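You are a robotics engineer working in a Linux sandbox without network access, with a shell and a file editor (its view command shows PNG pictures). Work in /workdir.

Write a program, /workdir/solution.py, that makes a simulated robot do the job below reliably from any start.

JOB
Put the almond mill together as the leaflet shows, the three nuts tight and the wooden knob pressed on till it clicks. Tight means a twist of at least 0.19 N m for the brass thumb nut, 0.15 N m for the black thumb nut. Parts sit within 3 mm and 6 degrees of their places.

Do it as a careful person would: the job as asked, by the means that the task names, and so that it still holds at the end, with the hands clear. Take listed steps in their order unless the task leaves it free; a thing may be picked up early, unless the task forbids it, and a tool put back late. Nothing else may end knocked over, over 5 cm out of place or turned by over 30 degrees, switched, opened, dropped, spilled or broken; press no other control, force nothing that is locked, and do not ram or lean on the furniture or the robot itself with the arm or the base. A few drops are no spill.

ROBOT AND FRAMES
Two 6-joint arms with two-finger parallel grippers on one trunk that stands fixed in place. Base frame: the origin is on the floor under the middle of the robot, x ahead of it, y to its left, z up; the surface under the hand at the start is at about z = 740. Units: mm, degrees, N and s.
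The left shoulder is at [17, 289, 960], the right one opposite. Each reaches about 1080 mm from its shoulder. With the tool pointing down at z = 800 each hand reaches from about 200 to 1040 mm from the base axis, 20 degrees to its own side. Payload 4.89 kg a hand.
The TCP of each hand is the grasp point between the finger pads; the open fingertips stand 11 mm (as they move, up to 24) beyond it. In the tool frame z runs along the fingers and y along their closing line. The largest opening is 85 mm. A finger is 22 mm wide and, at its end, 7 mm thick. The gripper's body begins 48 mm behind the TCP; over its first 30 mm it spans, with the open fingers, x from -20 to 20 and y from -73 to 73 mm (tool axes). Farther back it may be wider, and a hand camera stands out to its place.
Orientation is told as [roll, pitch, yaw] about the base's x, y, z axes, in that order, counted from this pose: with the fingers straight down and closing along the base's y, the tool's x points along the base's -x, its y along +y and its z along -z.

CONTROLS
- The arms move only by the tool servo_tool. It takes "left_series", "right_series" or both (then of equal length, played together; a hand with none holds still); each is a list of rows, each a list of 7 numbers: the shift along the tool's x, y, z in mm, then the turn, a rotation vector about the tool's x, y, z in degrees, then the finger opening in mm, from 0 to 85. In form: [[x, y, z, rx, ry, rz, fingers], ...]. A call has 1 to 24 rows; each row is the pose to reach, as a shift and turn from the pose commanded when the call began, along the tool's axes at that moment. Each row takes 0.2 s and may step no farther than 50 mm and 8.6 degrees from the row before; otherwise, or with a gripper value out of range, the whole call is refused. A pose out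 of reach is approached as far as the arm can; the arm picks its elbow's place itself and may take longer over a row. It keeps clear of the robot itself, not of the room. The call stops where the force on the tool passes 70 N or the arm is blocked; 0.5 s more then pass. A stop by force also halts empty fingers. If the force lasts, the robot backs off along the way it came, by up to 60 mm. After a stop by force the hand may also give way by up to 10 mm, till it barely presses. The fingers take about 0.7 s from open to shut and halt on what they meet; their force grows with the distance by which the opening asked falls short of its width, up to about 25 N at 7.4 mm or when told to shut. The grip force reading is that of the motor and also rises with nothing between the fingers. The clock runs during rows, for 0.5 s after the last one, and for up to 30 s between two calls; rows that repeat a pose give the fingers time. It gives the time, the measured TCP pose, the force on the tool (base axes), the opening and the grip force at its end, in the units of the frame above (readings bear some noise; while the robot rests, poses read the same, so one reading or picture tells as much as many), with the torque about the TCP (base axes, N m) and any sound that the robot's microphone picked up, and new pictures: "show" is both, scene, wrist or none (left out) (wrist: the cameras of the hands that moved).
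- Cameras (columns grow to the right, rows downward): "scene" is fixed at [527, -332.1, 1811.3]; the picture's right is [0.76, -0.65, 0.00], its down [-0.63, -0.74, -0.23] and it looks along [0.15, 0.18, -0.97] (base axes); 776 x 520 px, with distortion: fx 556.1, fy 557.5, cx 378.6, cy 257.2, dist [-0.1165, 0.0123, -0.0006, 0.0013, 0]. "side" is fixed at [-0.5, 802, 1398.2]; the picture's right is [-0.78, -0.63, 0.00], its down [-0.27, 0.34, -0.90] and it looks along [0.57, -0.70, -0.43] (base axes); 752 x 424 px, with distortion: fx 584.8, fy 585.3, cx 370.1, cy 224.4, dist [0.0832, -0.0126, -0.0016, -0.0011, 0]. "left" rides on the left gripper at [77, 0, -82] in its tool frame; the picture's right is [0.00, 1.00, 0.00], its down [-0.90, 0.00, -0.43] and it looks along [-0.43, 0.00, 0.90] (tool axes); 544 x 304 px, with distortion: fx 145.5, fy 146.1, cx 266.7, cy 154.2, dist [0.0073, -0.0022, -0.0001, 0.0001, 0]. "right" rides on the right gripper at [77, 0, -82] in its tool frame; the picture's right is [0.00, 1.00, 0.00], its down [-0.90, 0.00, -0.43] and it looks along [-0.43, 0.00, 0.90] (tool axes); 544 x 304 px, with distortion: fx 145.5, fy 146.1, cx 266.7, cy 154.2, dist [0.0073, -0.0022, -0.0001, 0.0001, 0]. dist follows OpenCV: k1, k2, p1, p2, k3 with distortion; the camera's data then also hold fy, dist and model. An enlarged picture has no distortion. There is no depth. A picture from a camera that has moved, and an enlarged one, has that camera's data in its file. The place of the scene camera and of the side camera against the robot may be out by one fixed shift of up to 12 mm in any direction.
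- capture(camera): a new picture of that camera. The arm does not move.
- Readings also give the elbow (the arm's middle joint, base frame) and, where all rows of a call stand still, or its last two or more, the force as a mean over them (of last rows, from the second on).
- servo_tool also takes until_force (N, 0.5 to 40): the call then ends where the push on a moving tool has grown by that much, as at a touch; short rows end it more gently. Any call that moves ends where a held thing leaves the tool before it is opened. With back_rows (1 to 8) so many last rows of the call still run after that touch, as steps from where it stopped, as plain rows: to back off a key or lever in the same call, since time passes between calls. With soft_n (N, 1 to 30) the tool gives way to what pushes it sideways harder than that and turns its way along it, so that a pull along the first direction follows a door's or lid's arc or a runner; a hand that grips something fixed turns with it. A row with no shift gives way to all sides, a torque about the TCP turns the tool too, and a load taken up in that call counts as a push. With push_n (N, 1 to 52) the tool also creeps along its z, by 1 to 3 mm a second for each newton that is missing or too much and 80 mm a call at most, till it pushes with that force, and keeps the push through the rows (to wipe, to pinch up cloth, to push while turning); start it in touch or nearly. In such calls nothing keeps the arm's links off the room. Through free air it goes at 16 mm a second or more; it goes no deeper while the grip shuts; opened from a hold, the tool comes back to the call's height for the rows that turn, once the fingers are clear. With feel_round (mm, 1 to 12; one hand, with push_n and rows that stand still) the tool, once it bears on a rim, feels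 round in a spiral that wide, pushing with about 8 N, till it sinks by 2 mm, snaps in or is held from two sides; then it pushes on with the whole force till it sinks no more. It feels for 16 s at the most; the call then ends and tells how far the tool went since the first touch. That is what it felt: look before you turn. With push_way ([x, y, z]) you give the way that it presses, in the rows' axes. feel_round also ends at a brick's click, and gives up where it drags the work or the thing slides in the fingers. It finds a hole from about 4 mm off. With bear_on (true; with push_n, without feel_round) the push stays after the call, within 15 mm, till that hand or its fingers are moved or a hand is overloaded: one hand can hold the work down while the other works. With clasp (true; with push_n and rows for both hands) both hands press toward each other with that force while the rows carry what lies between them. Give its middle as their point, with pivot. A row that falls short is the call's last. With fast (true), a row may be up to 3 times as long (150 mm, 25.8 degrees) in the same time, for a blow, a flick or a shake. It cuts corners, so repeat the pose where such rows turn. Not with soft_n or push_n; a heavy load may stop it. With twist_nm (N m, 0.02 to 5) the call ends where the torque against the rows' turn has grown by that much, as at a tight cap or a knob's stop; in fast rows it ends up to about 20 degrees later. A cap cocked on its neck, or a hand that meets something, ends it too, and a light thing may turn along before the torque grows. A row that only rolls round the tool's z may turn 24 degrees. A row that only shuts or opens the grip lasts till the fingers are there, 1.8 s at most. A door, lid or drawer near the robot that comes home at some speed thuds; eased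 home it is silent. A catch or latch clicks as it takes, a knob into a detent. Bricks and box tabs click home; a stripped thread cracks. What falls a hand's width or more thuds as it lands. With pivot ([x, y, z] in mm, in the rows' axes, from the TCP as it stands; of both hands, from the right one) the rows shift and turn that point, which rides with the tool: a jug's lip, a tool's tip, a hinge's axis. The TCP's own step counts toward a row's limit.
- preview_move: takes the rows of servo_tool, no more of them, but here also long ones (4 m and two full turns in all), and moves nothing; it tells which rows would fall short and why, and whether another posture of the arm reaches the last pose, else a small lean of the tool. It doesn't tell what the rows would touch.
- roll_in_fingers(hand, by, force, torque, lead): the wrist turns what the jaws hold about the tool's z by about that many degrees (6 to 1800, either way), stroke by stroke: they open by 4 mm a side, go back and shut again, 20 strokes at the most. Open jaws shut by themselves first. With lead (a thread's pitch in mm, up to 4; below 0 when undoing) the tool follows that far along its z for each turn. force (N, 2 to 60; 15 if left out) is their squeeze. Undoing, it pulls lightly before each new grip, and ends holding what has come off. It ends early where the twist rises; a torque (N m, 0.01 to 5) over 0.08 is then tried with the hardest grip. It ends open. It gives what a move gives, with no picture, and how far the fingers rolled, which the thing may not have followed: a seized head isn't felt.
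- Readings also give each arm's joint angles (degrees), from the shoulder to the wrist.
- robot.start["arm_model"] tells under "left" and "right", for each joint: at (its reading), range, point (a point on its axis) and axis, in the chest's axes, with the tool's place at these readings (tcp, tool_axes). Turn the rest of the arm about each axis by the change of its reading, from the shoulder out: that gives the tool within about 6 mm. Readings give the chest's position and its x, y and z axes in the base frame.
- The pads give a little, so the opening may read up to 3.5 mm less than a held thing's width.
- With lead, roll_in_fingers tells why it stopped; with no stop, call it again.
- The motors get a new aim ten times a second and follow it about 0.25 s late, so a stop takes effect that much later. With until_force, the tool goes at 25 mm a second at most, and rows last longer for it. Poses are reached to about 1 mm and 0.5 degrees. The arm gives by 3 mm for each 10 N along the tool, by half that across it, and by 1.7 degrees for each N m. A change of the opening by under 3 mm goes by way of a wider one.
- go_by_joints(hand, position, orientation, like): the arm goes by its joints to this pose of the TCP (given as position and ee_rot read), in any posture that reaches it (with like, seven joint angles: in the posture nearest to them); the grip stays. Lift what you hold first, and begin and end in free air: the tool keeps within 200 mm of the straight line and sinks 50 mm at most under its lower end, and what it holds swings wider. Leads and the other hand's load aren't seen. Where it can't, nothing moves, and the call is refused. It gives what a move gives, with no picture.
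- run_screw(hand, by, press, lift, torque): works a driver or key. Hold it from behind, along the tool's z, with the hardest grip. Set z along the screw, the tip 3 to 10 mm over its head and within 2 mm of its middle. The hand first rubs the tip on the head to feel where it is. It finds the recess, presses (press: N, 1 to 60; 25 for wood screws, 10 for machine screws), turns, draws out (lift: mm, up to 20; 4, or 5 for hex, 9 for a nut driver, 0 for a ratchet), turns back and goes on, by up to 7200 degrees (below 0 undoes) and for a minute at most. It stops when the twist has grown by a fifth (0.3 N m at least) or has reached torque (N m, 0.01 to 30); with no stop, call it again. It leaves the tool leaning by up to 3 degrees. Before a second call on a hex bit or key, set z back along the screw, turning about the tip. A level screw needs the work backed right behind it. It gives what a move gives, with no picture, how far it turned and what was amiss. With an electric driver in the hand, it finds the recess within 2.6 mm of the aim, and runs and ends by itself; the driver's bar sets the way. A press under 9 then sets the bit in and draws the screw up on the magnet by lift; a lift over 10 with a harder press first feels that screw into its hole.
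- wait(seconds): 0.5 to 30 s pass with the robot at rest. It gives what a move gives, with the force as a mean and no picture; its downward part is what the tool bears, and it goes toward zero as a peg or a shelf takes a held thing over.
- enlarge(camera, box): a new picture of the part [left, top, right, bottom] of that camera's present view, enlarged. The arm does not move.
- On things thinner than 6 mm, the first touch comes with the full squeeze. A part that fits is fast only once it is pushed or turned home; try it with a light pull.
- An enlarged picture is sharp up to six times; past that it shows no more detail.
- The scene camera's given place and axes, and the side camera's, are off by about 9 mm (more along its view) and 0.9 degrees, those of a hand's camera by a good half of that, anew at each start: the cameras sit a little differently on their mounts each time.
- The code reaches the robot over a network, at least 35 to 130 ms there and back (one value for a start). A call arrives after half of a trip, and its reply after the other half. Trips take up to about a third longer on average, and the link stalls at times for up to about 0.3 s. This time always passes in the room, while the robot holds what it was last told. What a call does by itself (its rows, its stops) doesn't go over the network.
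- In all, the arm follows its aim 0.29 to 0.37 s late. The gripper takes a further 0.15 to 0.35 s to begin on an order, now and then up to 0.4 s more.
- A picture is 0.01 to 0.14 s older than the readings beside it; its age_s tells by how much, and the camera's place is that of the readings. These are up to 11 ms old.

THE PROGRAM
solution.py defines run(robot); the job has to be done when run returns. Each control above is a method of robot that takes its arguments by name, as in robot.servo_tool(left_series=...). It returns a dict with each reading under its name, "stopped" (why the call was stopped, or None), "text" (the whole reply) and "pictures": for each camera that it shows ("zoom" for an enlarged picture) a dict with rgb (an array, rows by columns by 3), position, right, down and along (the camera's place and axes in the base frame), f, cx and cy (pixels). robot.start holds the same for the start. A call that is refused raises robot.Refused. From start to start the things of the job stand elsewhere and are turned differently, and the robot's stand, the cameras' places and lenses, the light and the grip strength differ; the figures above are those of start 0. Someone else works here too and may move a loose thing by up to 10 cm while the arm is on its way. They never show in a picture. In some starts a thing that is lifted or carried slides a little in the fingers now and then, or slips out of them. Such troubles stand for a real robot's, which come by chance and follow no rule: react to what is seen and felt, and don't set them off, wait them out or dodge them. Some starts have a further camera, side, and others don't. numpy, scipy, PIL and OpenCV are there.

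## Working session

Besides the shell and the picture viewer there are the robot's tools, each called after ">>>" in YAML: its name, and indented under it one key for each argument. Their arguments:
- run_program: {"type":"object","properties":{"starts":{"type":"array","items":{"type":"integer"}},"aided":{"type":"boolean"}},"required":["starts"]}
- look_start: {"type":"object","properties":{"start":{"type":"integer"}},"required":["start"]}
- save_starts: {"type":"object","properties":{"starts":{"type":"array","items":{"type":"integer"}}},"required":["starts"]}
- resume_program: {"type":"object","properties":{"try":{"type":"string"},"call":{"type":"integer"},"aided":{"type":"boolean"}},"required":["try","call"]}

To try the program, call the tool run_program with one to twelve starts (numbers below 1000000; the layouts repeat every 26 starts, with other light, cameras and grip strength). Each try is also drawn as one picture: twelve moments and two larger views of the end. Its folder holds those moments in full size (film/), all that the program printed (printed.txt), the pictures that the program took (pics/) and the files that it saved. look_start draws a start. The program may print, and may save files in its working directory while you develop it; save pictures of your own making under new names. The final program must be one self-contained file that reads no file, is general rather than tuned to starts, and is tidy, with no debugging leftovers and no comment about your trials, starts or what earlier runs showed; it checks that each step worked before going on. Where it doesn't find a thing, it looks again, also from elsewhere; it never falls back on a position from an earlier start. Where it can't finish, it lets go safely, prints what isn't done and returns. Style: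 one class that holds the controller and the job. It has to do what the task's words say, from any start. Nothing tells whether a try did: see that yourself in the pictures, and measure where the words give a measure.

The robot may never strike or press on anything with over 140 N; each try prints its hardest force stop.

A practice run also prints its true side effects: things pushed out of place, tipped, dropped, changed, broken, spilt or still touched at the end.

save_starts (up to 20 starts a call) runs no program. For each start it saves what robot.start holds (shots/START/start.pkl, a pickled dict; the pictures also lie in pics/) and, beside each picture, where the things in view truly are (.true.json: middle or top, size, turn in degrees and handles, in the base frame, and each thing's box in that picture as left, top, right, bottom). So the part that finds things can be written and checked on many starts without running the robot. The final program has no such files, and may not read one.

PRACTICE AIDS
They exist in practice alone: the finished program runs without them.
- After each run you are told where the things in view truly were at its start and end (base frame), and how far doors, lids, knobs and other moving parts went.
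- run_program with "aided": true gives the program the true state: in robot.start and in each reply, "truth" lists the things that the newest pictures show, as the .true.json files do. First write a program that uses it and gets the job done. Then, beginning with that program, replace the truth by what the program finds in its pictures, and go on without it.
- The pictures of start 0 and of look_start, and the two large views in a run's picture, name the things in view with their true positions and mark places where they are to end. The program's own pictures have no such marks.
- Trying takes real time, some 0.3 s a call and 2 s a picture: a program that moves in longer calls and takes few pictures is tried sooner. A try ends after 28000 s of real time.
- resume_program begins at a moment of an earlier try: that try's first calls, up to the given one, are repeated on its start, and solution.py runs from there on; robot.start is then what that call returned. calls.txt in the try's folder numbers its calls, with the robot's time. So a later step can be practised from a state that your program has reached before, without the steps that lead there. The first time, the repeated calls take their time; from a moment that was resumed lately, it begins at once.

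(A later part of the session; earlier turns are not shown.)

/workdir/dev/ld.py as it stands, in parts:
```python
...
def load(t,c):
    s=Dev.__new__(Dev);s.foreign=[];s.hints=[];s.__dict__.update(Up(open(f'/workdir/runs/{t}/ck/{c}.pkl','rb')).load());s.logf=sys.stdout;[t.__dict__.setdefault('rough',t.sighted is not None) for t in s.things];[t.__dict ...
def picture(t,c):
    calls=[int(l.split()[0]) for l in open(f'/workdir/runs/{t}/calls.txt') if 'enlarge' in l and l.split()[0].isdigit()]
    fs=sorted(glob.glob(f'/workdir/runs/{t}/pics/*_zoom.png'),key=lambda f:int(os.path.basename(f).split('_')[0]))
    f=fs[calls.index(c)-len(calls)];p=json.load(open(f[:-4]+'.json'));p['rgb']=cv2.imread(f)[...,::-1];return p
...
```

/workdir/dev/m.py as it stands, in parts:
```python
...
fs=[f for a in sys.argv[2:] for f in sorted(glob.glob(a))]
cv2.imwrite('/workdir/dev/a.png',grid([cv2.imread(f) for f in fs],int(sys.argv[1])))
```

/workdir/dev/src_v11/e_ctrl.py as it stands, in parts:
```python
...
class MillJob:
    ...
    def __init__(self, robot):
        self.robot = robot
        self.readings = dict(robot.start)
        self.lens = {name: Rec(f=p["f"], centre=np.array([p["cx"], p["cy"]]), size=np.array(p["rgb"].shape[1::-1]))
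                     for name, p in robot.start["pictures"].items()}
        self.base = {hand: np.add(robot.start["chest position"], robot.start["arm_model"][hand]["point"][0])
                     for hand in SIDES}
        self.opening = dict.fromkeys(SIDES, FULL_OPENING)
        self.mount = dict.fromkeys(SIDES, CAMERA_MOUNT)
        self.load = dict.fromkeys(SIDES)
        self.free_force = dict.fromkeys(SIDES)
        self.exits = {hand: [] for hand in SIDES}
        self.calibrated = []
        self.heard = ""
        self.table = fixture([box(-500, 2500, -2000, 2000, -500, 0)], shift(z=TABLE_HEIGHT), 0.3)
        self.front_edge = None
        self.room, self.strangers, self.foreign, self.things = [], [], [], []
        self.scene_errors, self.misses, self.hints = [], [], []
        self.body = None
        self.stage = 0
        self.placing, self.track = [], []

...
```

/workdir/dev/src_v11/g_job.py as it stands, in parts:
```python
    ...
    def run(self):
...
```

>>> run_program:
  starts: [211,223,224,225,226,227,228,229,230,231,232,233]

```text
start 211: the simulator could not run this start; take another

start 223: the simulator could not run this start; take another

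start 224: the program ran to its end; ended at 1516 s after 634 calls; force stops 0; side effects: none; picture: runs/040_start224/film.png
truly, at the start (base frame, mm): mill body middle [778.0, -56.0, 821.0], turned 92.0 degrees; flour drawer middle [654.0, -139.0, 760.0], turned -179.0 degrees; bronze bush middle [784.0, 70.0, 748.0], turned 104.0 degrees; mill spindle middle [745.0, 102.0, 816.0], turned -102.0 degrees; grinding cone middle [637.0, 10.0, 751.0], turned -14.0 degrees; grinding ring middle [546.0, 127.0, 755.0], turned -78.0 degrees; mill hopper middle [679.0, -279.0, 766.0], turned 111.0 degrees; mill bridge middle [523.0, -452.0, 744.0], turned -74.0 degrees; bronze bush middle [780.0, 267.0, 748.0], turned -65.0 degrees; red collar middle [858.0, -278.0, 746.0], turned -116.0 degrees; mill crank middle [482.0, -134.0, 752.0], turned 158.0 degrees; brass thumb nut middle [832.0, -461.0, 747.0], turned 112.0 degrees; brass thumb nut middle [589.0, -464.0, 747.0], turned 167.0 degrees; black thumb nut middle [475.0, -203.0, 749.0], turned 145.0 degrees; wooden knob middle [690.0, -434.0, 759.0], turned -51.0 degrees; parts block middle [755.0, 150.0, 750.0], turned -102.0 degrees
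truly, at the end (base frame, mm): mill body middle [686.0, -62.0, 821.0], turned 92.0 degrees; flour drawer middle [702.0, -62.0, 768.0], turned 92.0 degrees; bronze bush middle [686.0, -62.0, 892.0], turned 89.0 degrees; mill spindle middle [686.0, -62.0, 861.0], turned 140.0 degrees; grinding cone middle [685.0, -63.0, 820.0], turned -39.0 degrees; grinding ring middle [686.0, -62.0, 811.0], turned -85.0 degrees; mill hopper middle [685.0, -62.0, 844.0], turned -171.0 degrees; mill bridge middle [686.0, -62.0, 888.0], turned -88.0 degrees; bronze bush middle [685.0, -63.0, 796.0], turned -80.0 degrees; red collar middle [686.0, -62.0, 907.0], turned -87.0 degrees; mill crank middle [707.0, -29.0, 925.0], turned 57.0 degrees; brass thumb nut middle [688.0, -124.0, 899.0], turned 137.0 degrees; brass thumb nut middle [684.0, 0.0, 899.0], turned -168.0 degrees; black thumb nut middle [686.0, -61.0, 931.0], turned 6.0 degrees; wooden knob middle [728.0, 3.0, 940.0], turned 21.0 degrees
Trouble with the drawer: the flour drawer left the fingers
The mill is put together.

start 225: the program ran to its end; ended at 1262 s after 569 calls; force stops 0; side effects: none; picture: runs/040_start225/film.png
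truly, at the start (base frame, mm): mill body middle [605.0, -70.0, 821.0], turned -90.0 degrees; flour drawer middle [519.0, 62.0, 760.0], turned -88.0 degrees; bronze bush middle [591.0, 282.0, 748.0], turned -9.0 degrees; mill spindle middle [658.0, 78.0, 816.0], turned -93.0 degrees; grinding cone middle [366.0, 124.0, 751.0], turned -50.0 degrees; grinding ring middle [724.0, -68.0, 755.0], turned 59.0 degrees; mill hopper middle [687.0, -249.0, 766.0], turned 1.0 degrees; mill bridge middle [420.0, -80.0, 744.0], turned -62.0 degrees; bronze bush middle [729.0, 287.0, 748.0], turned -93.0 degrees; red collar middle [449.0, -212.0, 746.0], turned 82.0 degrees; mill crank middle [546.0, -295.0, 752.0], turned 30.0 degrees; brass thumb nut middle [373.0, -245.0, 747.0], turned 74.0 degrees; brass thumb nut middle [593.0, -192.0, 747.0], turned -74.0 degrees; black thumb nut middle [722.0, 13.0, 749.0], turned -179.0 degrees; wooden knob middle [733.0, -377.0, 759.0], turned -42.0 degrees; parts block middle [661.0, 128.0, 750.0], turned -93.0 degrees
truly, at the end (base frame, mm): mill body middle [605.0, -70.0, 821.0], turned -90.0 degrees; flour drawer middle [589.0, -69.0, 768.0], turned -90.0 degrees; bronze bush middle [605.0, -70.0, 796.0], turned -8.0 degrees; mill spindle middle [605.0, -71.0, 861.0], turned -42.0 degrees; grinding cone middle [605.0, -70.0, 820.0], turned -41.0 degrees; grinding ring middle [606.0, -70.0, 811.0], turned 133.0 degrees; mill hopper middle [606.0, -70.0, 844.0], turned 59.0 degrees; mill bridge middle [606.0, -70.0, 888.0], turned -91.0 degrees; bronze bush middle [605.0, -71.0, 892.0], turned -135.0 degrees; red collar middle [605.0, -71.0, 907.0], turned 128.0 degrees; mill crank middle [583.0, -102.0, 925.0], turned -125.0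 degrees; brass thumb nut middle [605.0, -8.0, 899.0], turned 86.0 degrees; brass thumb nut middle [605.0, -132.0, 899.0], turned -94.0 degrees; black thumb nut middle [604.0, -71.0, 931.0], turned 162.0 degrees; wooden knob middle [561.0, -134.0, 940.0], turned -17.0 degrees
Trouble with the crank: the mill crank is not where it was
The mill is put together.

start 226: the simulator could not run this start; take another

start 227: the program ran to its end; ended at 1321 s after 666 calls; force stops 0; side effects: none; picture: runs/040_start227/film.png
truly, at the start (base frame, mm): mill body middle [566.0, -12.0, 821.0], turned -92.0 degrees; flour drawer middle [755.0, -106.0, 760.0], turned 3.0 degrees; bronze bush middle [627.0, 207.0, 748.0], turned 170.0 degrees; mill spindle middle [796.0, 81.0, 816.0], turned -81.0 degrees; grinding cone middle [544.0, 162.0, 751.0], turned 65.0 degrees; grinding ring middle [875.0, 284.0, 755.0], turned -133.0 degrees; mill hopper middle [560.0, -496.0, 766.0], turned -61.0 degrees; mill bridge middle [674.0, -75.0, 744.0], turned 100.0 degrees; bronze bush middle [727.0, 297.0, 748.0], turned -115.0 degrees; red collar middle [541.0, -291.0, 746.0], turned 78.0 degrees; mill crank middle [554.0, -190.0, 752.0], turned 159.0 degrees; brass thumb nut middle [820.0, -390.0, 747.0], turned -93.0 degrees; brass thumb nut middle [675.0, -373.0, 747.0], turned -9.0 degrees; black thumb nut middle [487.0, 118.0, 749.0], turned -2.0 degrees; wooden knob middle [654.0, -432.0, 759.0], turned -121.0 degrees; parts block middle [788.0, 131.0, 750.0], turned -81.0 degrees
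truly, at the end (base frame, mm): mill body middle [566.0, -12.0, 821.0], turned -92.0 degrees; flour drawer middle [549.0, -12.0, 768.0], turned -92.0 degrees; bronze bush middle [566.0, -12.0, 796.0], turned 126.0 degrees; mill spindle middle [565.0, -13.0, 861.0], turned -43.0 degrees; grinding cone middle [566.0, -12.0, 820.0], turned 137.0 degrees; grinding ring middle [566.0, -13.0, 811.0], turned -90.0 degrees; mill hopper middle [565.0, -13.0, 844.0], turned -49.0 degrees; mill bridge middle [565.0, -12.0, 888.0], turned 88.0 degrees; bronze bush middle [565.0, -13.0, 892.0], turned -137.0 degrees; red collar middle [565.0, -13.0, 907.0], turned 126.0 degrees; mill crank middle [542.0, -44.0, 925.0], turned -126.0 degrees; brass thumb nut middle [568.0, 50.0, 899.0], turned -72.0 degrees; brass thumb nut middle [564.0, -74.0, 899.0], turned -2.0 degrees; black thumb nut middle [564.0, -14.0, 931.0], turned -50.0 degrees; wooden knob middle [519.0, -75.0, 940.0], turned -83.0 degrees
Trouble with the hopper: the right arm was stopped: stopped in row 10 (right hand): the arm was blocked; the commanded pose is now the measured one
The mill is put together.

start 228: the program ran to its end; ended at 1380 s after 636 calls; force stops 0; side effects: none; picture: runs/040_start228/film.png
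truly, at the start (base frame, mm): mill body middle [605.0, -70.0, 821.0], turned -90.0 degrees; flour drawer middle [383.0, -12.0, 760.0], turned -30.0 degrees; bronze bush middle [526.0, 242.0, 748.0], turned -144.0 degrees; mill spindle middle [626.0, 151.0, 816.0], turned -99.0 degrees; grinding cone middle [721.0, 233.0, 751.0], turned -125.0 degrees; grinding ring middle [522.0, 118.0, 755.0], turned -141.0 degrees; mill hopper middle [568.0, -278.0, 766.0], turned 75.0 degrees; mill bridge middle [532.0, -516.0, 744.0], turned -17.0 degrees; bronze bush middle [695.0, -165.0, 748.0], turned -13.0 degrees; red collar middle [378.0, -139.0, 746.0], turned 63.0 degrees; mill crank middle [495.0, -8.0, 752.0], turned 109.0 degrees; brass thumb nut middle [671.0, -317.0, 747.0], turned 86.0 degrees; brass thumb nut middle [451.0, -105.0, 747.0], turned 10.0 degrees; black thumb nut middle [557.0, 51.0, 749.0], turned -169.0 degrees; wooden knob middle [739.0, -352.0, 759.0], turned 95.0 degrees; parts block middle [634.0, 200.0, 750.0], turned -99.0 degrees
truly, at the end (base frame, mm): mill body middle [605.0, -70.0, 821.0], turned -90.0 degrees; flour drawer middle [588.0, -69.0, 768.0], turned -90.0 degrees; bronze bush middle [605.0, -70.0, 892.0], turned -165.0 degrees; mill spindle middle [605.0, -70.0, 861.0], turned -42.0 degrees; grinding cone middle [605.0, -69.0, 820.0], turned -41.0 degrees; grinding ring middle [605.0, -70.0, 811.0], turned -141.0 degrees; mill hopper middle [605.0, -69.0, 844.0], turned 135.0 degrees; mill bridge middle [605.0, -69.0, 888.0], turned 90.0 degrees; bronze bush middle [605.0, -69.0, 796.0], turned 32.0 degrees; red collar middle [604.0, -70.0, 907.0], turned 116.0 degrees; mill crank middle [583.0, -101.0, 925.0], turned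 -125.0 degrees; brass thumb nut middle [605.0, -8.0, 899.0], turned 96.0 degrees; brass thumb nut middle [605.0, -132.0, 899.0], turned 18.0 degrees; black thumb nut middle [604.0, -70.0, 931.0], turned 150.0 degrees; wooden knob middle [561.0, -133.0, 940.0], turned 121.0 degrees
Trouble with the drawer: the flour drawer is not where it was
Trouble with the bridge: the mill bridge left the fingers
Trouble with the bridge: the mill bridge left the fingers
The mill is put together.

start 229: the program ran to its end; ended at 1269 s after 582 calls; force stops 0; side effects: none; picture: runs/040_start229/film.png
truly, at the start (base frame, mm): mill body middle [550.0, -77.0, 821.0], turned 96.0 degrees; flour drawer middle [533.0, 105.0, 760.0], turned -101.0 degrees; bronze bush middle [634.0, 171.0, 748.0], turned -25.0 degrees; mill spindle middle [822.0, 103.0, 816.0], turned -95.0 degrees; grinding cone middle [702.0, 40.0, 751.0], turned 1.0 degrees; grinding ring middle [744.0, -36.0, 755.0], turned -31.0 degrees; mill hopper middle [792.0, -186.0, 766.0], turned -18.0 degrees; mill bridge middle [698.0, -241.0, 744.0], turned 87.0 degrees; bronze bush middle [831.0, -72.0, 748.0], turned 36.0 degrees; red collar middle [673.0, -91.0, 746.0], turned 89.0 degrees; mill crank middle [515.0, -217.0, 752.0], turned 15.0 degrees; brass thumb nut middle [572.0, -465.0, 747.0], turned 16.0 degrees; brass thumb nut middle [500.0, -370.0, 747.0], turned -131.0 degrees; black thumb nut middle [504.0, -308.0, 749.0], turned -109.0 degrees; wooden knob middle [638.0, -472.0, 759.0], turned 50.0 degrees; parts block middle [826.0, 152.0, 750.0], turned -95.0 degrees
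truly, at the end (base frame, mm): mill body middle [549.0, -77.0, 821.0], turned 96.0 degrees; flour drawer middle [566.0, -74.0, 768.0], turned 96.0 degrees; bronze bush middle [549.0, -77.0, 796.0], turned -67.0 degrees; mill spindle middle [549.0, -77.0, 861.0], turned -37.0 degrees; grinding cone middle [549.0, -77.0, 820.0], turned 54.0 degrees; grinding ring middle [549.0, -76.0, 811.0], turned 95.0 degrees; mill hopper middle [549.0, -77.0, 844.0], turned 49.0 degrees; mill bridge middle [549.0, -77.0, 888.0], turned 96.0 degrees; bronze bush middle [549.0, -76.0, 892.0], turned 46.0 degrees; red collar middle [550.0, -76.0, 907.0], turned 69.0 degrees; mill crank middle [568.0, -43.0, 925.0], turned 61.0 degrees; brass thumb nut middle [556.0, -138.0, 899.0], turned 33.0 degrees; brass thumb nut middle [542.0, -15.0, 899.0], turned -114.0 degrees; black thumb nut middle [550.0, -76.0, 931.0], turned -64.0 degrees; wooden knob middle [587.0, -9.0, 940.0], turned 95.0 degrees
The mill is put together.

start 230: the program ran to its end; ended at 1246 s after 804 calls; force stops 0; side effects: ml nut1 on the floor; picture: runs/040_start230/film.png
truly, at the start (base frame, mm): mill body middle [815.0, -31.0, 821.0], turned -95.0 degrees; flour drawer middle [636.0, 192.0, 760.0], turned -122.0 degrees; bronze bush middle [629.0, 106.0, 748.0], turned 71.0 degrees; mill spindle middle [910.0, 122.0, 816.0], turned -96.0 degrees; grinding cone middle [815.0, 283.0, 751.0], turned -2.0 degrees; grinding ring middle [599.0, -56.0, 755.0], turned 87.0 degrees; mill hopper middle [799.0, -281.0, 766.0], turned -160.0 degrees; mill bridge middle [707.0, -111.0, 744.0], turned 99.0 degrees; bronze bush middle [788.0, 183.0, 748.0], turned 171.0 degrees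; red collar middle [885.0, -326.0, 746.0], turned -3.0 degrees; mill crank middle [923.0, -12.0, 752.0], turned -97.0 degrees; brass thumb nut middle [904.0, -216.0, 747.0], turned 38.0 degrees; brass thumb nut middle [736.0, -392.0, 747.0], turned -23.0 degrees; black thumb nut middle [631.0, -168.0, 749.0], turned 117.0 degrees; wooden knob middle [950.0, -440.0, 759.0], turned -147.0 degrees
truly, at the end (base frame, mm): mill body middle [815.0, -31.0, 821.0], turned -95.0 degrees; flour drawer middle [798.0, -30.0, 768.0], turned -95.0 degrees; bronze bush middle [629.0, 106.0, 748.0], turned 71.0 degrees; mill spindle middle [814.0, -31.0, 861.0], turned -128.0 degrees; grinding cone middle [814.0, -32.0, 820.0], turned -38.0 degrees; grinding ring middle [814.0, -31.0, 811.0], turned 98.0 degrees; mill hopper middle [814.0, -32.0, 844.0], turned -105.0 degrees; mill bridge middle [815.0, -31.0, 888.0], turned 86.0 degrees; bronze bush middle [815.0, -31.0, 796.0], turned 140.0 degrees; red collar middle [885.0, -326.0, 746.0], turned -3.0 degrees; mill crank middle [923.0, -12.0, 752.0], turned -97.0 degrees; brass thumb nut middle [810.0, -93.0, 899.0], turned 42.0 degrees; brass thumb nut middle [1046.0, -183.0, 13.0], turned -33.0 degrees; black thumb nut middle [631.0, -168.0, 749.0], turned 117.0 degrees; wooden knob middle [950.0, -440.0, 759.0], turned -147.0 degrees
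Trouble with the second brass nut: the brass thumb nut left the fingers
Trouble with the second brass nut: no brass thumb nut is in sight
Trouble with the second brass nut: no brass thumb nut is in sight
Trouble with the second brass nut: no brass thumb nut is in sight
Trouble with the second brass nut: no brass thumb nut is in sight
Trouble with the second brass nut: no brass thumb nut is in sight
Not done: the second brass nut, the upper bush, the red collar, the crank, the black nut, turning the crank, the knob, turning the crank back

start 231: the program ran to its end; ended at 1272 s after 597 calls; force stops 0; side effects: none; picture: runs/040_start231/film.png
truly, at the start (base frame, mm): mill body middle [671.0, -202.0, 821.0], turned -97.0 degrees; flour drawer middle [630.0, -36.0, 760.0], turned -128.0 degrees; bronze bush middle [498.0, -2.0, 748.0], turned -140.0 degrees; mill spindle middle [738.0, 1.0, 816.0], turned -91.0 degrees; grinding cone middle [485.0, 114.0, 751.0], turned -106.0 degrees; grinding ring middle [813.0, 189.0, 755.0], turned 73.0 degrees; mill hopper middle [484.0, -373.0, 766.0], turned 26.0 degrees; mill bridge middle [780.0, -531.0, 744.0], turned 48.0 degrees; bronze bush middle [569.0, -157.0, 748.0], turned -4.0 degrees; red collar middle [684.0, -461.0, 746.0], turned 147.0 degrees; mill crank middle [549.0, -237.0, 752.0], turned -117.0 degrees; brass thumb nut middle [608.0, -376.0, 747.0], turned -116.0 degrees; brass thumb nut middle [531.0, -467.0, 747.0], turned -81.0 degrees; black thumb nut middle [620.0, 70.0, 749.0], turned 156.0 degrees; wooden knob middle [704.0, -347.0, 759.0], turned -64.0 degrees; parts block middle [738.0, 51.0, 750.0], turned -91.0 degrees
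truly, at the end (base frame, mm): mill body middle [671.0, -201.0, 821.0], turned -97.0 degrees; flour drawer middle [655.0, -200.0, 768.0], turned -97.0 degrees; bronze bush middle [672.0, -201.0, 797.0], turned -128.0 degrees; mill spindle middle [671.0, -202.0, 861.0], turned -49.0 degrees; grinding cone middle [672.0, -202.0, 820.0], turned -49.0 degrees; grinding ring middle [672.0, -202.0, 811.0], turned 50.0 degrees; mill hopper middle [672.0, -202.0, 844.0], turned 78.0 degrees; mill bridge middle [671.0, -202.0, 888.0], turned 82.0 degrees; bronze bush middle [671.0, -203.0, 892.0], turned -28.0 degrees; red collar middle [671.0, -203.0, 907.0], turned -162.0 degrees; mill crank middle [645.0, -231.0, 925.0], turned -132.0 degrees; brass thumb nut middle [663.0, -263.0, 899.0], turned -111.0 degrees; brass thumb nut middle [679.0, -140.0, 899.0], turned -63.0 degrees; black thumb nut middle [670.0, -203.0, 931.0], turned 109.0 degrees; wooden knob middle [619.0, -260.0, 940.0], turned -60.0 degrees; slide valve middle [545.0, 464.0, 754.0], turned -90.0 degrees
Trouble with the lower bush: the bronze bush left the fingers
Trouble with the lower bush: the right arm was stopped: stopped in row 1 (right hand): the held thing left the tool; the commanded pose is now the measured one
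The mill is put together.

start 232: the program ran to its end; ended at 1294 s after 559 calls; force stops 1, the hardest at 85 N; side effects: none; picture: runs/040_start232/film.png
truly, at the start (base frame, mm): mill body middle [507.0, -136.0, 821.0], turned -89.0 degrees; flour drawer middle [377.0, 38.0, 760.0], turned -31.0 degrees; bronze bush middle [633.0, 128.0, 748.0], turned -43.0 degrees; mill spindle middle [731.0, -11.0, 816.0], turned -92.0 degrees; grinding cone middle [526.0, 202.0, 751.0], turned -128.0 degrees; grinding ring middle [638.0, 48.0, 755.0], turned -65.0 degrees; mill hopper middle [700.0, -335.0, 766.0], turned -59.0 degrees; mill bridge middle [746.0, -495.0, 744.0], turned -140.0 degrees; bronze bush middle [726.0, -130.0, 748.0], turned -127.0 degrees; red collar middle [610.0, -324.0, 746.0], turned 83.0 degrees; mill crank middle [522.0, -350.0, 752.0], turned -97.0 degrees; brass thumb nut middle [432.0, -333.0, 747.0], turned -167.0 degrees; brass thumb nut middle [637.0, -483.0, 747.0], turned -13.0 degrees; black thumb nut middle [631.0, -136.0, 749.0], turned -101.0 degrees; wooden knob middle [356.0, -389.0, 759.0], turned 75.0 degrees; parts block middle [733.0, 39.0, 750.0], turned -92.0 degrees
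truly, at the end (base frame, mm): mill body middle [507.0, -137.0, 821.0], turned -89.0 degrees; flour drawer middle [491.0, -138.0, 768.0], turned -89.0 degrees; bronze bush middle [507.0, -137.0, 892.0], turned -72.0 degrees; mill spindle middle [507.0, -137.0, 861.0], turned -121.0 degrees; grinding cone middle [506.0, -137.0, 820.0], turned -121.0 degrees; grinding ring middle [507.0, -137.0, 811.0], turned -77.0 degrees; mill hopper middle [508.0, -137.0, 844.0], turned 2.0 degrees; mill bridge middle [508.0, -137.0, 888.0], turned -89.0 degrees; bronze bush middle [507.0, -137.0, 796.0], turned 87.0 degrees; red collar middle [507.0, -137.0, 907.0], turned 129.0 degrees; mill crank middle [437.0, -289.0, 751.0], turned -41.0 degrees; brass thumb nut middle [509.0, -199.0, 899.0], turned -157.0 degrees; brass thumb nut middle [506.0, -75.0, 899.0], turned 13.0 degrees; black thumb nut middle [614.0, -143.0, 749.0], turned -97.0 degrees; wooden knob middle [356.0, -389.0, 759.0], turned 75.0 degrees; slide valve middle [485.0, 514.0, 754.0], turned -87.0 degrees
Trouble with the lower bush: the bronze bush left the fingers
Trouble with the crank: the mill crank left the fingers
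Trouble with the crank: the fingers did not get hold of the mill crank
Trouble with the crank: the left arm was stopped: stopped in row 1 (left hand): the force on the tool passed its limit at 85 N (the readings are from after the stop); the commanded pose is now the measured one
Trouble with the crank: the left arm fell short
Trouble with the crank: the fingers did not get hold of the mill crank
Trouble with the crank: the left arm fell short
While leaving: the left arm fell short
Not done: the crank, the black nut, turning the crank, the knob, turning the crank back

start 233: the program ran to its end; ended at 1335 s after 611 calls; force stops 0; side effects: none; picture: runs/040_start233/film.png
truly, at the start (base frame, mm): mill body middle [679.0, 30.0, 821.0], turned 89.0 degrees; flour drawer middle [543.0, 10.0, 760.0], turned 161.0 degrees; bronze bush middle [791.0, 108.0, 751.0], turned -125.0 degrees; mill spindle middle [792.0, 156.0, 816.0], turned -96.0 degrees; grinding cone middle [678.0, 322.0, 751.0], turned -99.0 degrees; grinding ring middle [679.0, 185.0, 755.0], turned 68.0 degrees; mill hopper middle [754.0, -351.0, 766.0], turned 171.0 degrees; mill bridge middle [754.0, -170.0, 744.0], turned 90.0 degrees; bronze bush middle [568.0, 125.0, 748.0], turned 18.0 degrees; red collar middle [618.0, -185.0, 746.0], turned -160.0 degrees; mill crank middle [504.0, -291.0, 752.0], turned 142.0 degrees; brass thumb nut middle [624.0, -300.0, 747.0], turned -45.0 degrees; brass thumb nut middle [615.0, -460.0, 747.0], turned 30.0 degrees; black thumb nut middle [434.0, 161.0, 749.0], turned 141.0 degrees; wooden knob middle [891.0, -403.0, 759.0], turned -134.0 degrees; parts block middle [797.0, 206.0, 750.0], turned -96.0 degrees
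truly, at the end (base frame, mm): mill body middle [679.0, 30.0, 821.0], turned 89.0 degrees; flour drawer middle [695.0, 30.0, 768.0], turned 89.0 degrees; bronze bush middle [680.0, 32.0, 892.0], turned -47.0 degrees; mill spindle middle [679.0, 31.0, 861.0], turned 138.0 degrees; grinding cone middle [678.0, 31.0, 820.0], turned 139.0 degrees; grinding ring middle [678.0, 30.0, 811.0], turned 66.0 degrees; mill hopper middle [679.0, 30.0, 844.0], turned -101.0 degrees; mill bridge middle [679.0, 31.0, 888.0], turned 88.0 degrees; bronze bush middle [678.0, 30.0, 796.0], turned 9.0 degrees; red collar middle [680.0, 32.0, 907.0], turned -118.0 degrees; mill crank middle [702.0, 64.0, 925.0], turned 54.0 degrees; brass thumb nut middle [680.0, 92.0, 899.0], turned -39.0 degrees; brass thumb nut middle [677.0, -32.0, 899.0], turned 52.0 degrees; black thumb nut middle [680.0, 33.0, 931.0], turned -81.0 degrees; wooden knob middle [725.0, 95.0, 939.0], turned -95.0 degrees
The mill is put together.
```

```bash
cd /workdir/runs; grep -n -i "stopp\|short" 040_start232/calls.txt | cut -c1-200 | tail -12; echo; tail -130 040_start232/calls.txt | grep -v enlarge | cut -c1-170 | head -90; echo; grep -n -i -B4 -A3 "blocked" 040_start227/calls.txt | cut -c1-200; ls 040_start232/film
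```

```text
430 996.3 s servo_tool
433 999.1 s wait
434 1000.2 s servo_tool
435 1002.0 s servo_tool
436 1003.1 s servo_tool
437 1004.2 s servo_tool
438 1005.3 s servo_tool
439 1007.4 s servo_tool
440 1008.8 s servo_tool
441 1010.2 s servo_tool
442 1011.3 s servo_tool
443 1012.4 s servo_tool
444 1014.1 s servo_tool
445 1015.6 s servo_tool
446 1017.4 s servo_tool
447 1018.9 s servo_tool
448 1020.8 s servo_tool
449 1022.3 s servo_tool
451 1026.3 s servo_tool
452 1029.3 s servo_tool
454 1030.8 s servo_tool
455 1032.4 s servo_tool
456 1034.2 s servo_tool
457 1035.8 s servo_tool
459 1039.7 s servo_tool
462 1042.1 s wait
463 1044.0 s servo_tool
464 1045.7 s servo_tool
465 1046.8 s servo_tool
466 1047.9 s servo_tool
467 1049.0 s servo_tool
468 1050.1 s servo_tool
469 1051.2 s servo_tool
470 1052.9 s servo_tool
471 1054.4 s servo_tool
472 1055.6 s servo_tool
473 1057.3 s servo_tool
474 1058.8 s servo_tool
475 1060.4 s servo_tool
477 1064.2 s servo_tool
479 1066.0 s servo_tool
480 1068.0 s servo_tool
481 1069.7 s servo_tool
482 1071.2 s servo_tool
484 1074.5 s servo_tool
485 1077.0 s servo_tool
486 1079.6 s servo_tool
496 1094.9 s servo_tool
498 1110.8 s servo_tool
499 1113.1 s servo_tool
501 1144.5 s servo_tool
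503 1152.9 s servo_tool
504 1155.0 s servo_tool
505 1156.5 s servo_tool
506 1158.4 s servo_tool
507 1159.7 s servo_tool
508 1161.0 s servo_tool
509 1164.3 s servo_tool
519 1177.8 s servo_tool
521 1192.7 s servo_tool
522 1193.8 s servo_tool
524 1200.1 s servo_tool
526 1203.2 s servo_tool
527 1207.8 s servo_tool
537 1228.4 s servo_tool
539 1241.0 s servo_tool
540 1244.1 s servo_tool
541 1245.9 s servo_tool
542 1247.7 s servo_tool
543 1249.0 s servo_tool
544 1250.2 s servo_tool
545 1253.8 s servo_tool
555 1267.8 s servo_tool
557 1287.5 s servo_tool
558 1292.3 s servo_tool
559 1293.5 s servo_tool

00_0s.png
01_44s.png
02_96s.png
03_169s.png
04_210s.png
05_300s.png
06_425s.png
07_525s.png
08_646s.png
09_842s.png
10_1042s.png
11_1294s.png
```

View /workdir/runs/040_start232/film.png

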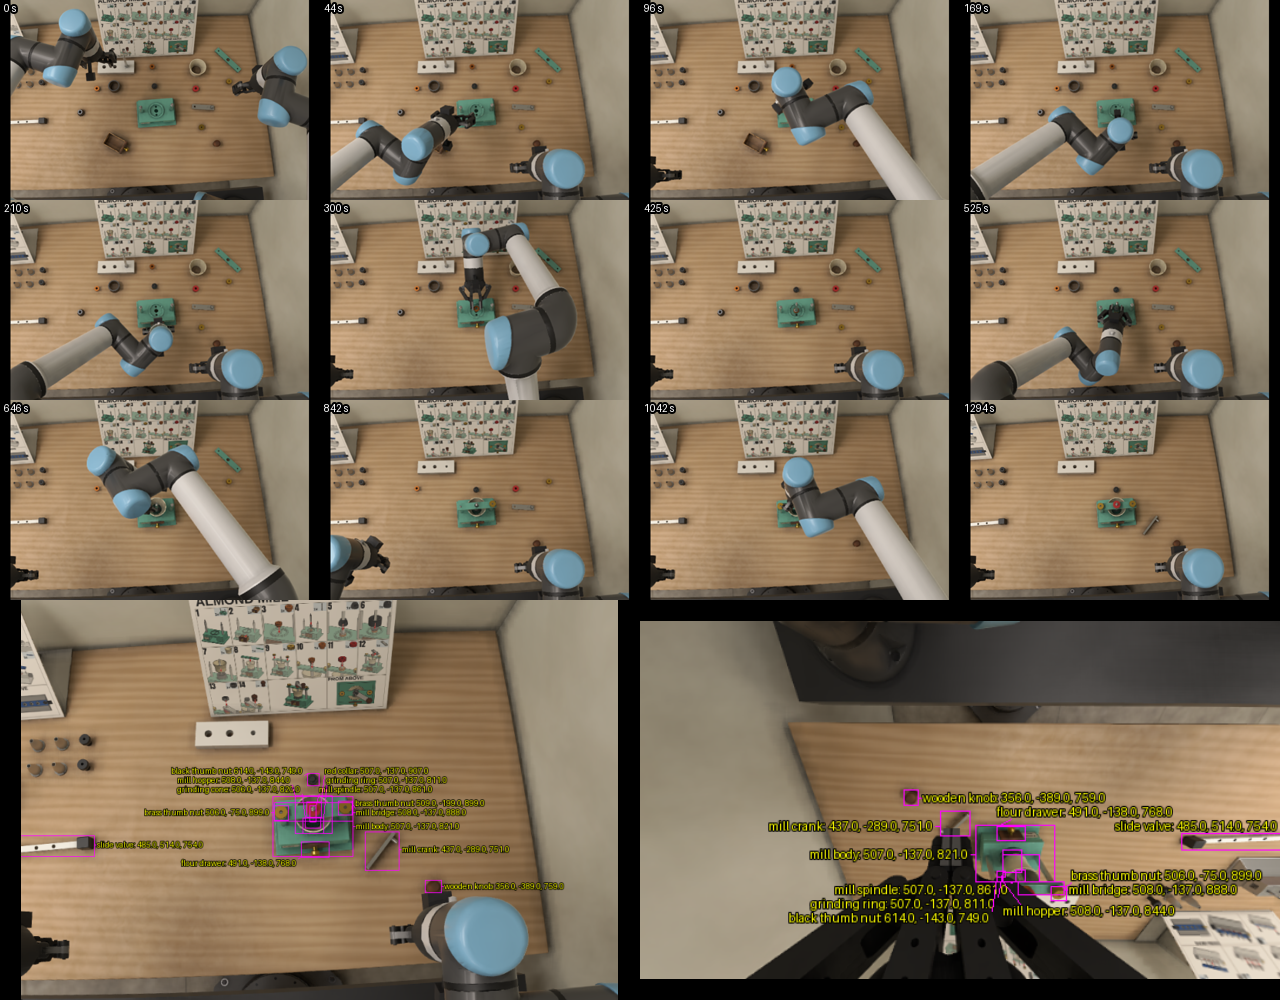

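```bash
cd /workdir/runs/040_start232; python3 - <<'E'
import glob,os,json,subprocess
calls=[int(l.split()[0]) for l in open('calls.txt') if 'enlarge' in l and l.split()[0].isdigit()]
fs=sorted(glob.glob('pics/*_zoom.png'),key=lambda f:int(os.path.basename(f).split('_')[0]))
sel=[]
for c in (483,497,500,502,520,523,525,538,556):
    if c in calls:
        f=fs[calls.index(c)-len(calls)];p=json.load(open(f[:-4]+'.json'));print(c,f,p['position'],p['along']);sel.append(os.path.abspath(f))
subprocess.run(['python3','m.py','3',*sel],cwd='/workdir/dev')
E
sed -n '/^    def grips/,/^        places/p' /workdir/dev/src/e_ctrl.py; sed -n '/^def lying/,/^def stands/p' /workdir/dev/src/d_survey.py; grep -n "^def toppled" -A8 /workdir/dev/src/*.py
```

```text
483 pics/525_zoom.png [517.0, -395.9, 883.3] [0.0554, 0.4325, -0.8999]
497 pics/539_zoom.png [494.3, 364.7, 897.3] [0.0327, 0.4948, -0.8684]
500 pics/543_zoom.png [481.7, 477.7, 931.7] [0.0485, -0.3926, -0.9185]
502 pics/545_zoom.png [498.9, 551.6, 908.4] [-0.0019, -0.3678, -0.9299]
520 pics/564_zoom.png [712.1, 503.0, 935.4] [0.4282, -0.0013, -0.9037]
523 pics/567_zoom.png [790.8, 599.2, 923.3] [0.0058, -0.5689, -0.8224]
525 pics/569_zoom.png [806.0, 607.4, 932.9] [0.033, -0.493, -0.8694]
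538 pics/582_zoom.png [488.3, 356.4, 896.2] [0.0271, 0.4909, -0.8708]
556 pics/601_zoom.png [740.3, 513.2, 933.6] [0.4261, 0.0007, -0.9047]
    def grips(self, thing):
        """The ways to hold a thing as it lies, each as the tool's pose in the thing's frame."""
        kind, zone = thing.kind, handle(thing)
        tip, long = finger_tip(zone.width), kind.grip_x is not None
        places, arounds = [(kind.grip_x or 0, 0)], range(0, 360, 180 if long else 15)
def lying(kind, rest, spot, yaw):
    """The pose of a part that rests in this way with its middle over the spot."""
    return pose(spot, yaw) @ shift(*-apply(rest, kind.form.middle)[:2]) @ rest


def toppled(kind, at):
    """Where a part comes to stand that falls upright from this pose, over its lowest point."""
    points = apply(at, kind.form.skin)
    foot = points[points[:, 2].argmin()]
    turn = unit(np.cross(at[:3, 2], [0, 0, 1])) * np.degrees(np.arccos(min(at[2, 2], 1)))
    return shift(*foot) @ twist([0, 0, 0, *turn]) @ shift(*-foot) @ at


def stands(at):
/workdir/dev/src/d_survey.py:144:def toppled(kind, at):
/workdir/dev/src/d_survey.py-145-    """Where a part comes to stand that falls upright from this pose, over its lowest point."""
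/workdir/dev/src/d_survey.py-146-    points = apply(at, kind.form.skin)
/workdir/dev/src/d_survey.py-147-    foot = points[points[:, 2].argmin()]
/workdir/dev/src/d_survey.py-148-    turn = unit(np.cross(at[:3, 2], [0, 0, 1])) * np.degrees(np.arccos(min(at[2, 2], 1)))
/workdir/dev/src/d_survey.py-149-    return shift(*foot) @ twist([0, 0, 0, *turn]) @ shift(*-foot) @ at
/workdir/dev/src/d_survey.py-150-
/workdir/dev/src/d_survey.py-151-
/workdir/dev/src/d_survey.py-152-def stands(at):
```

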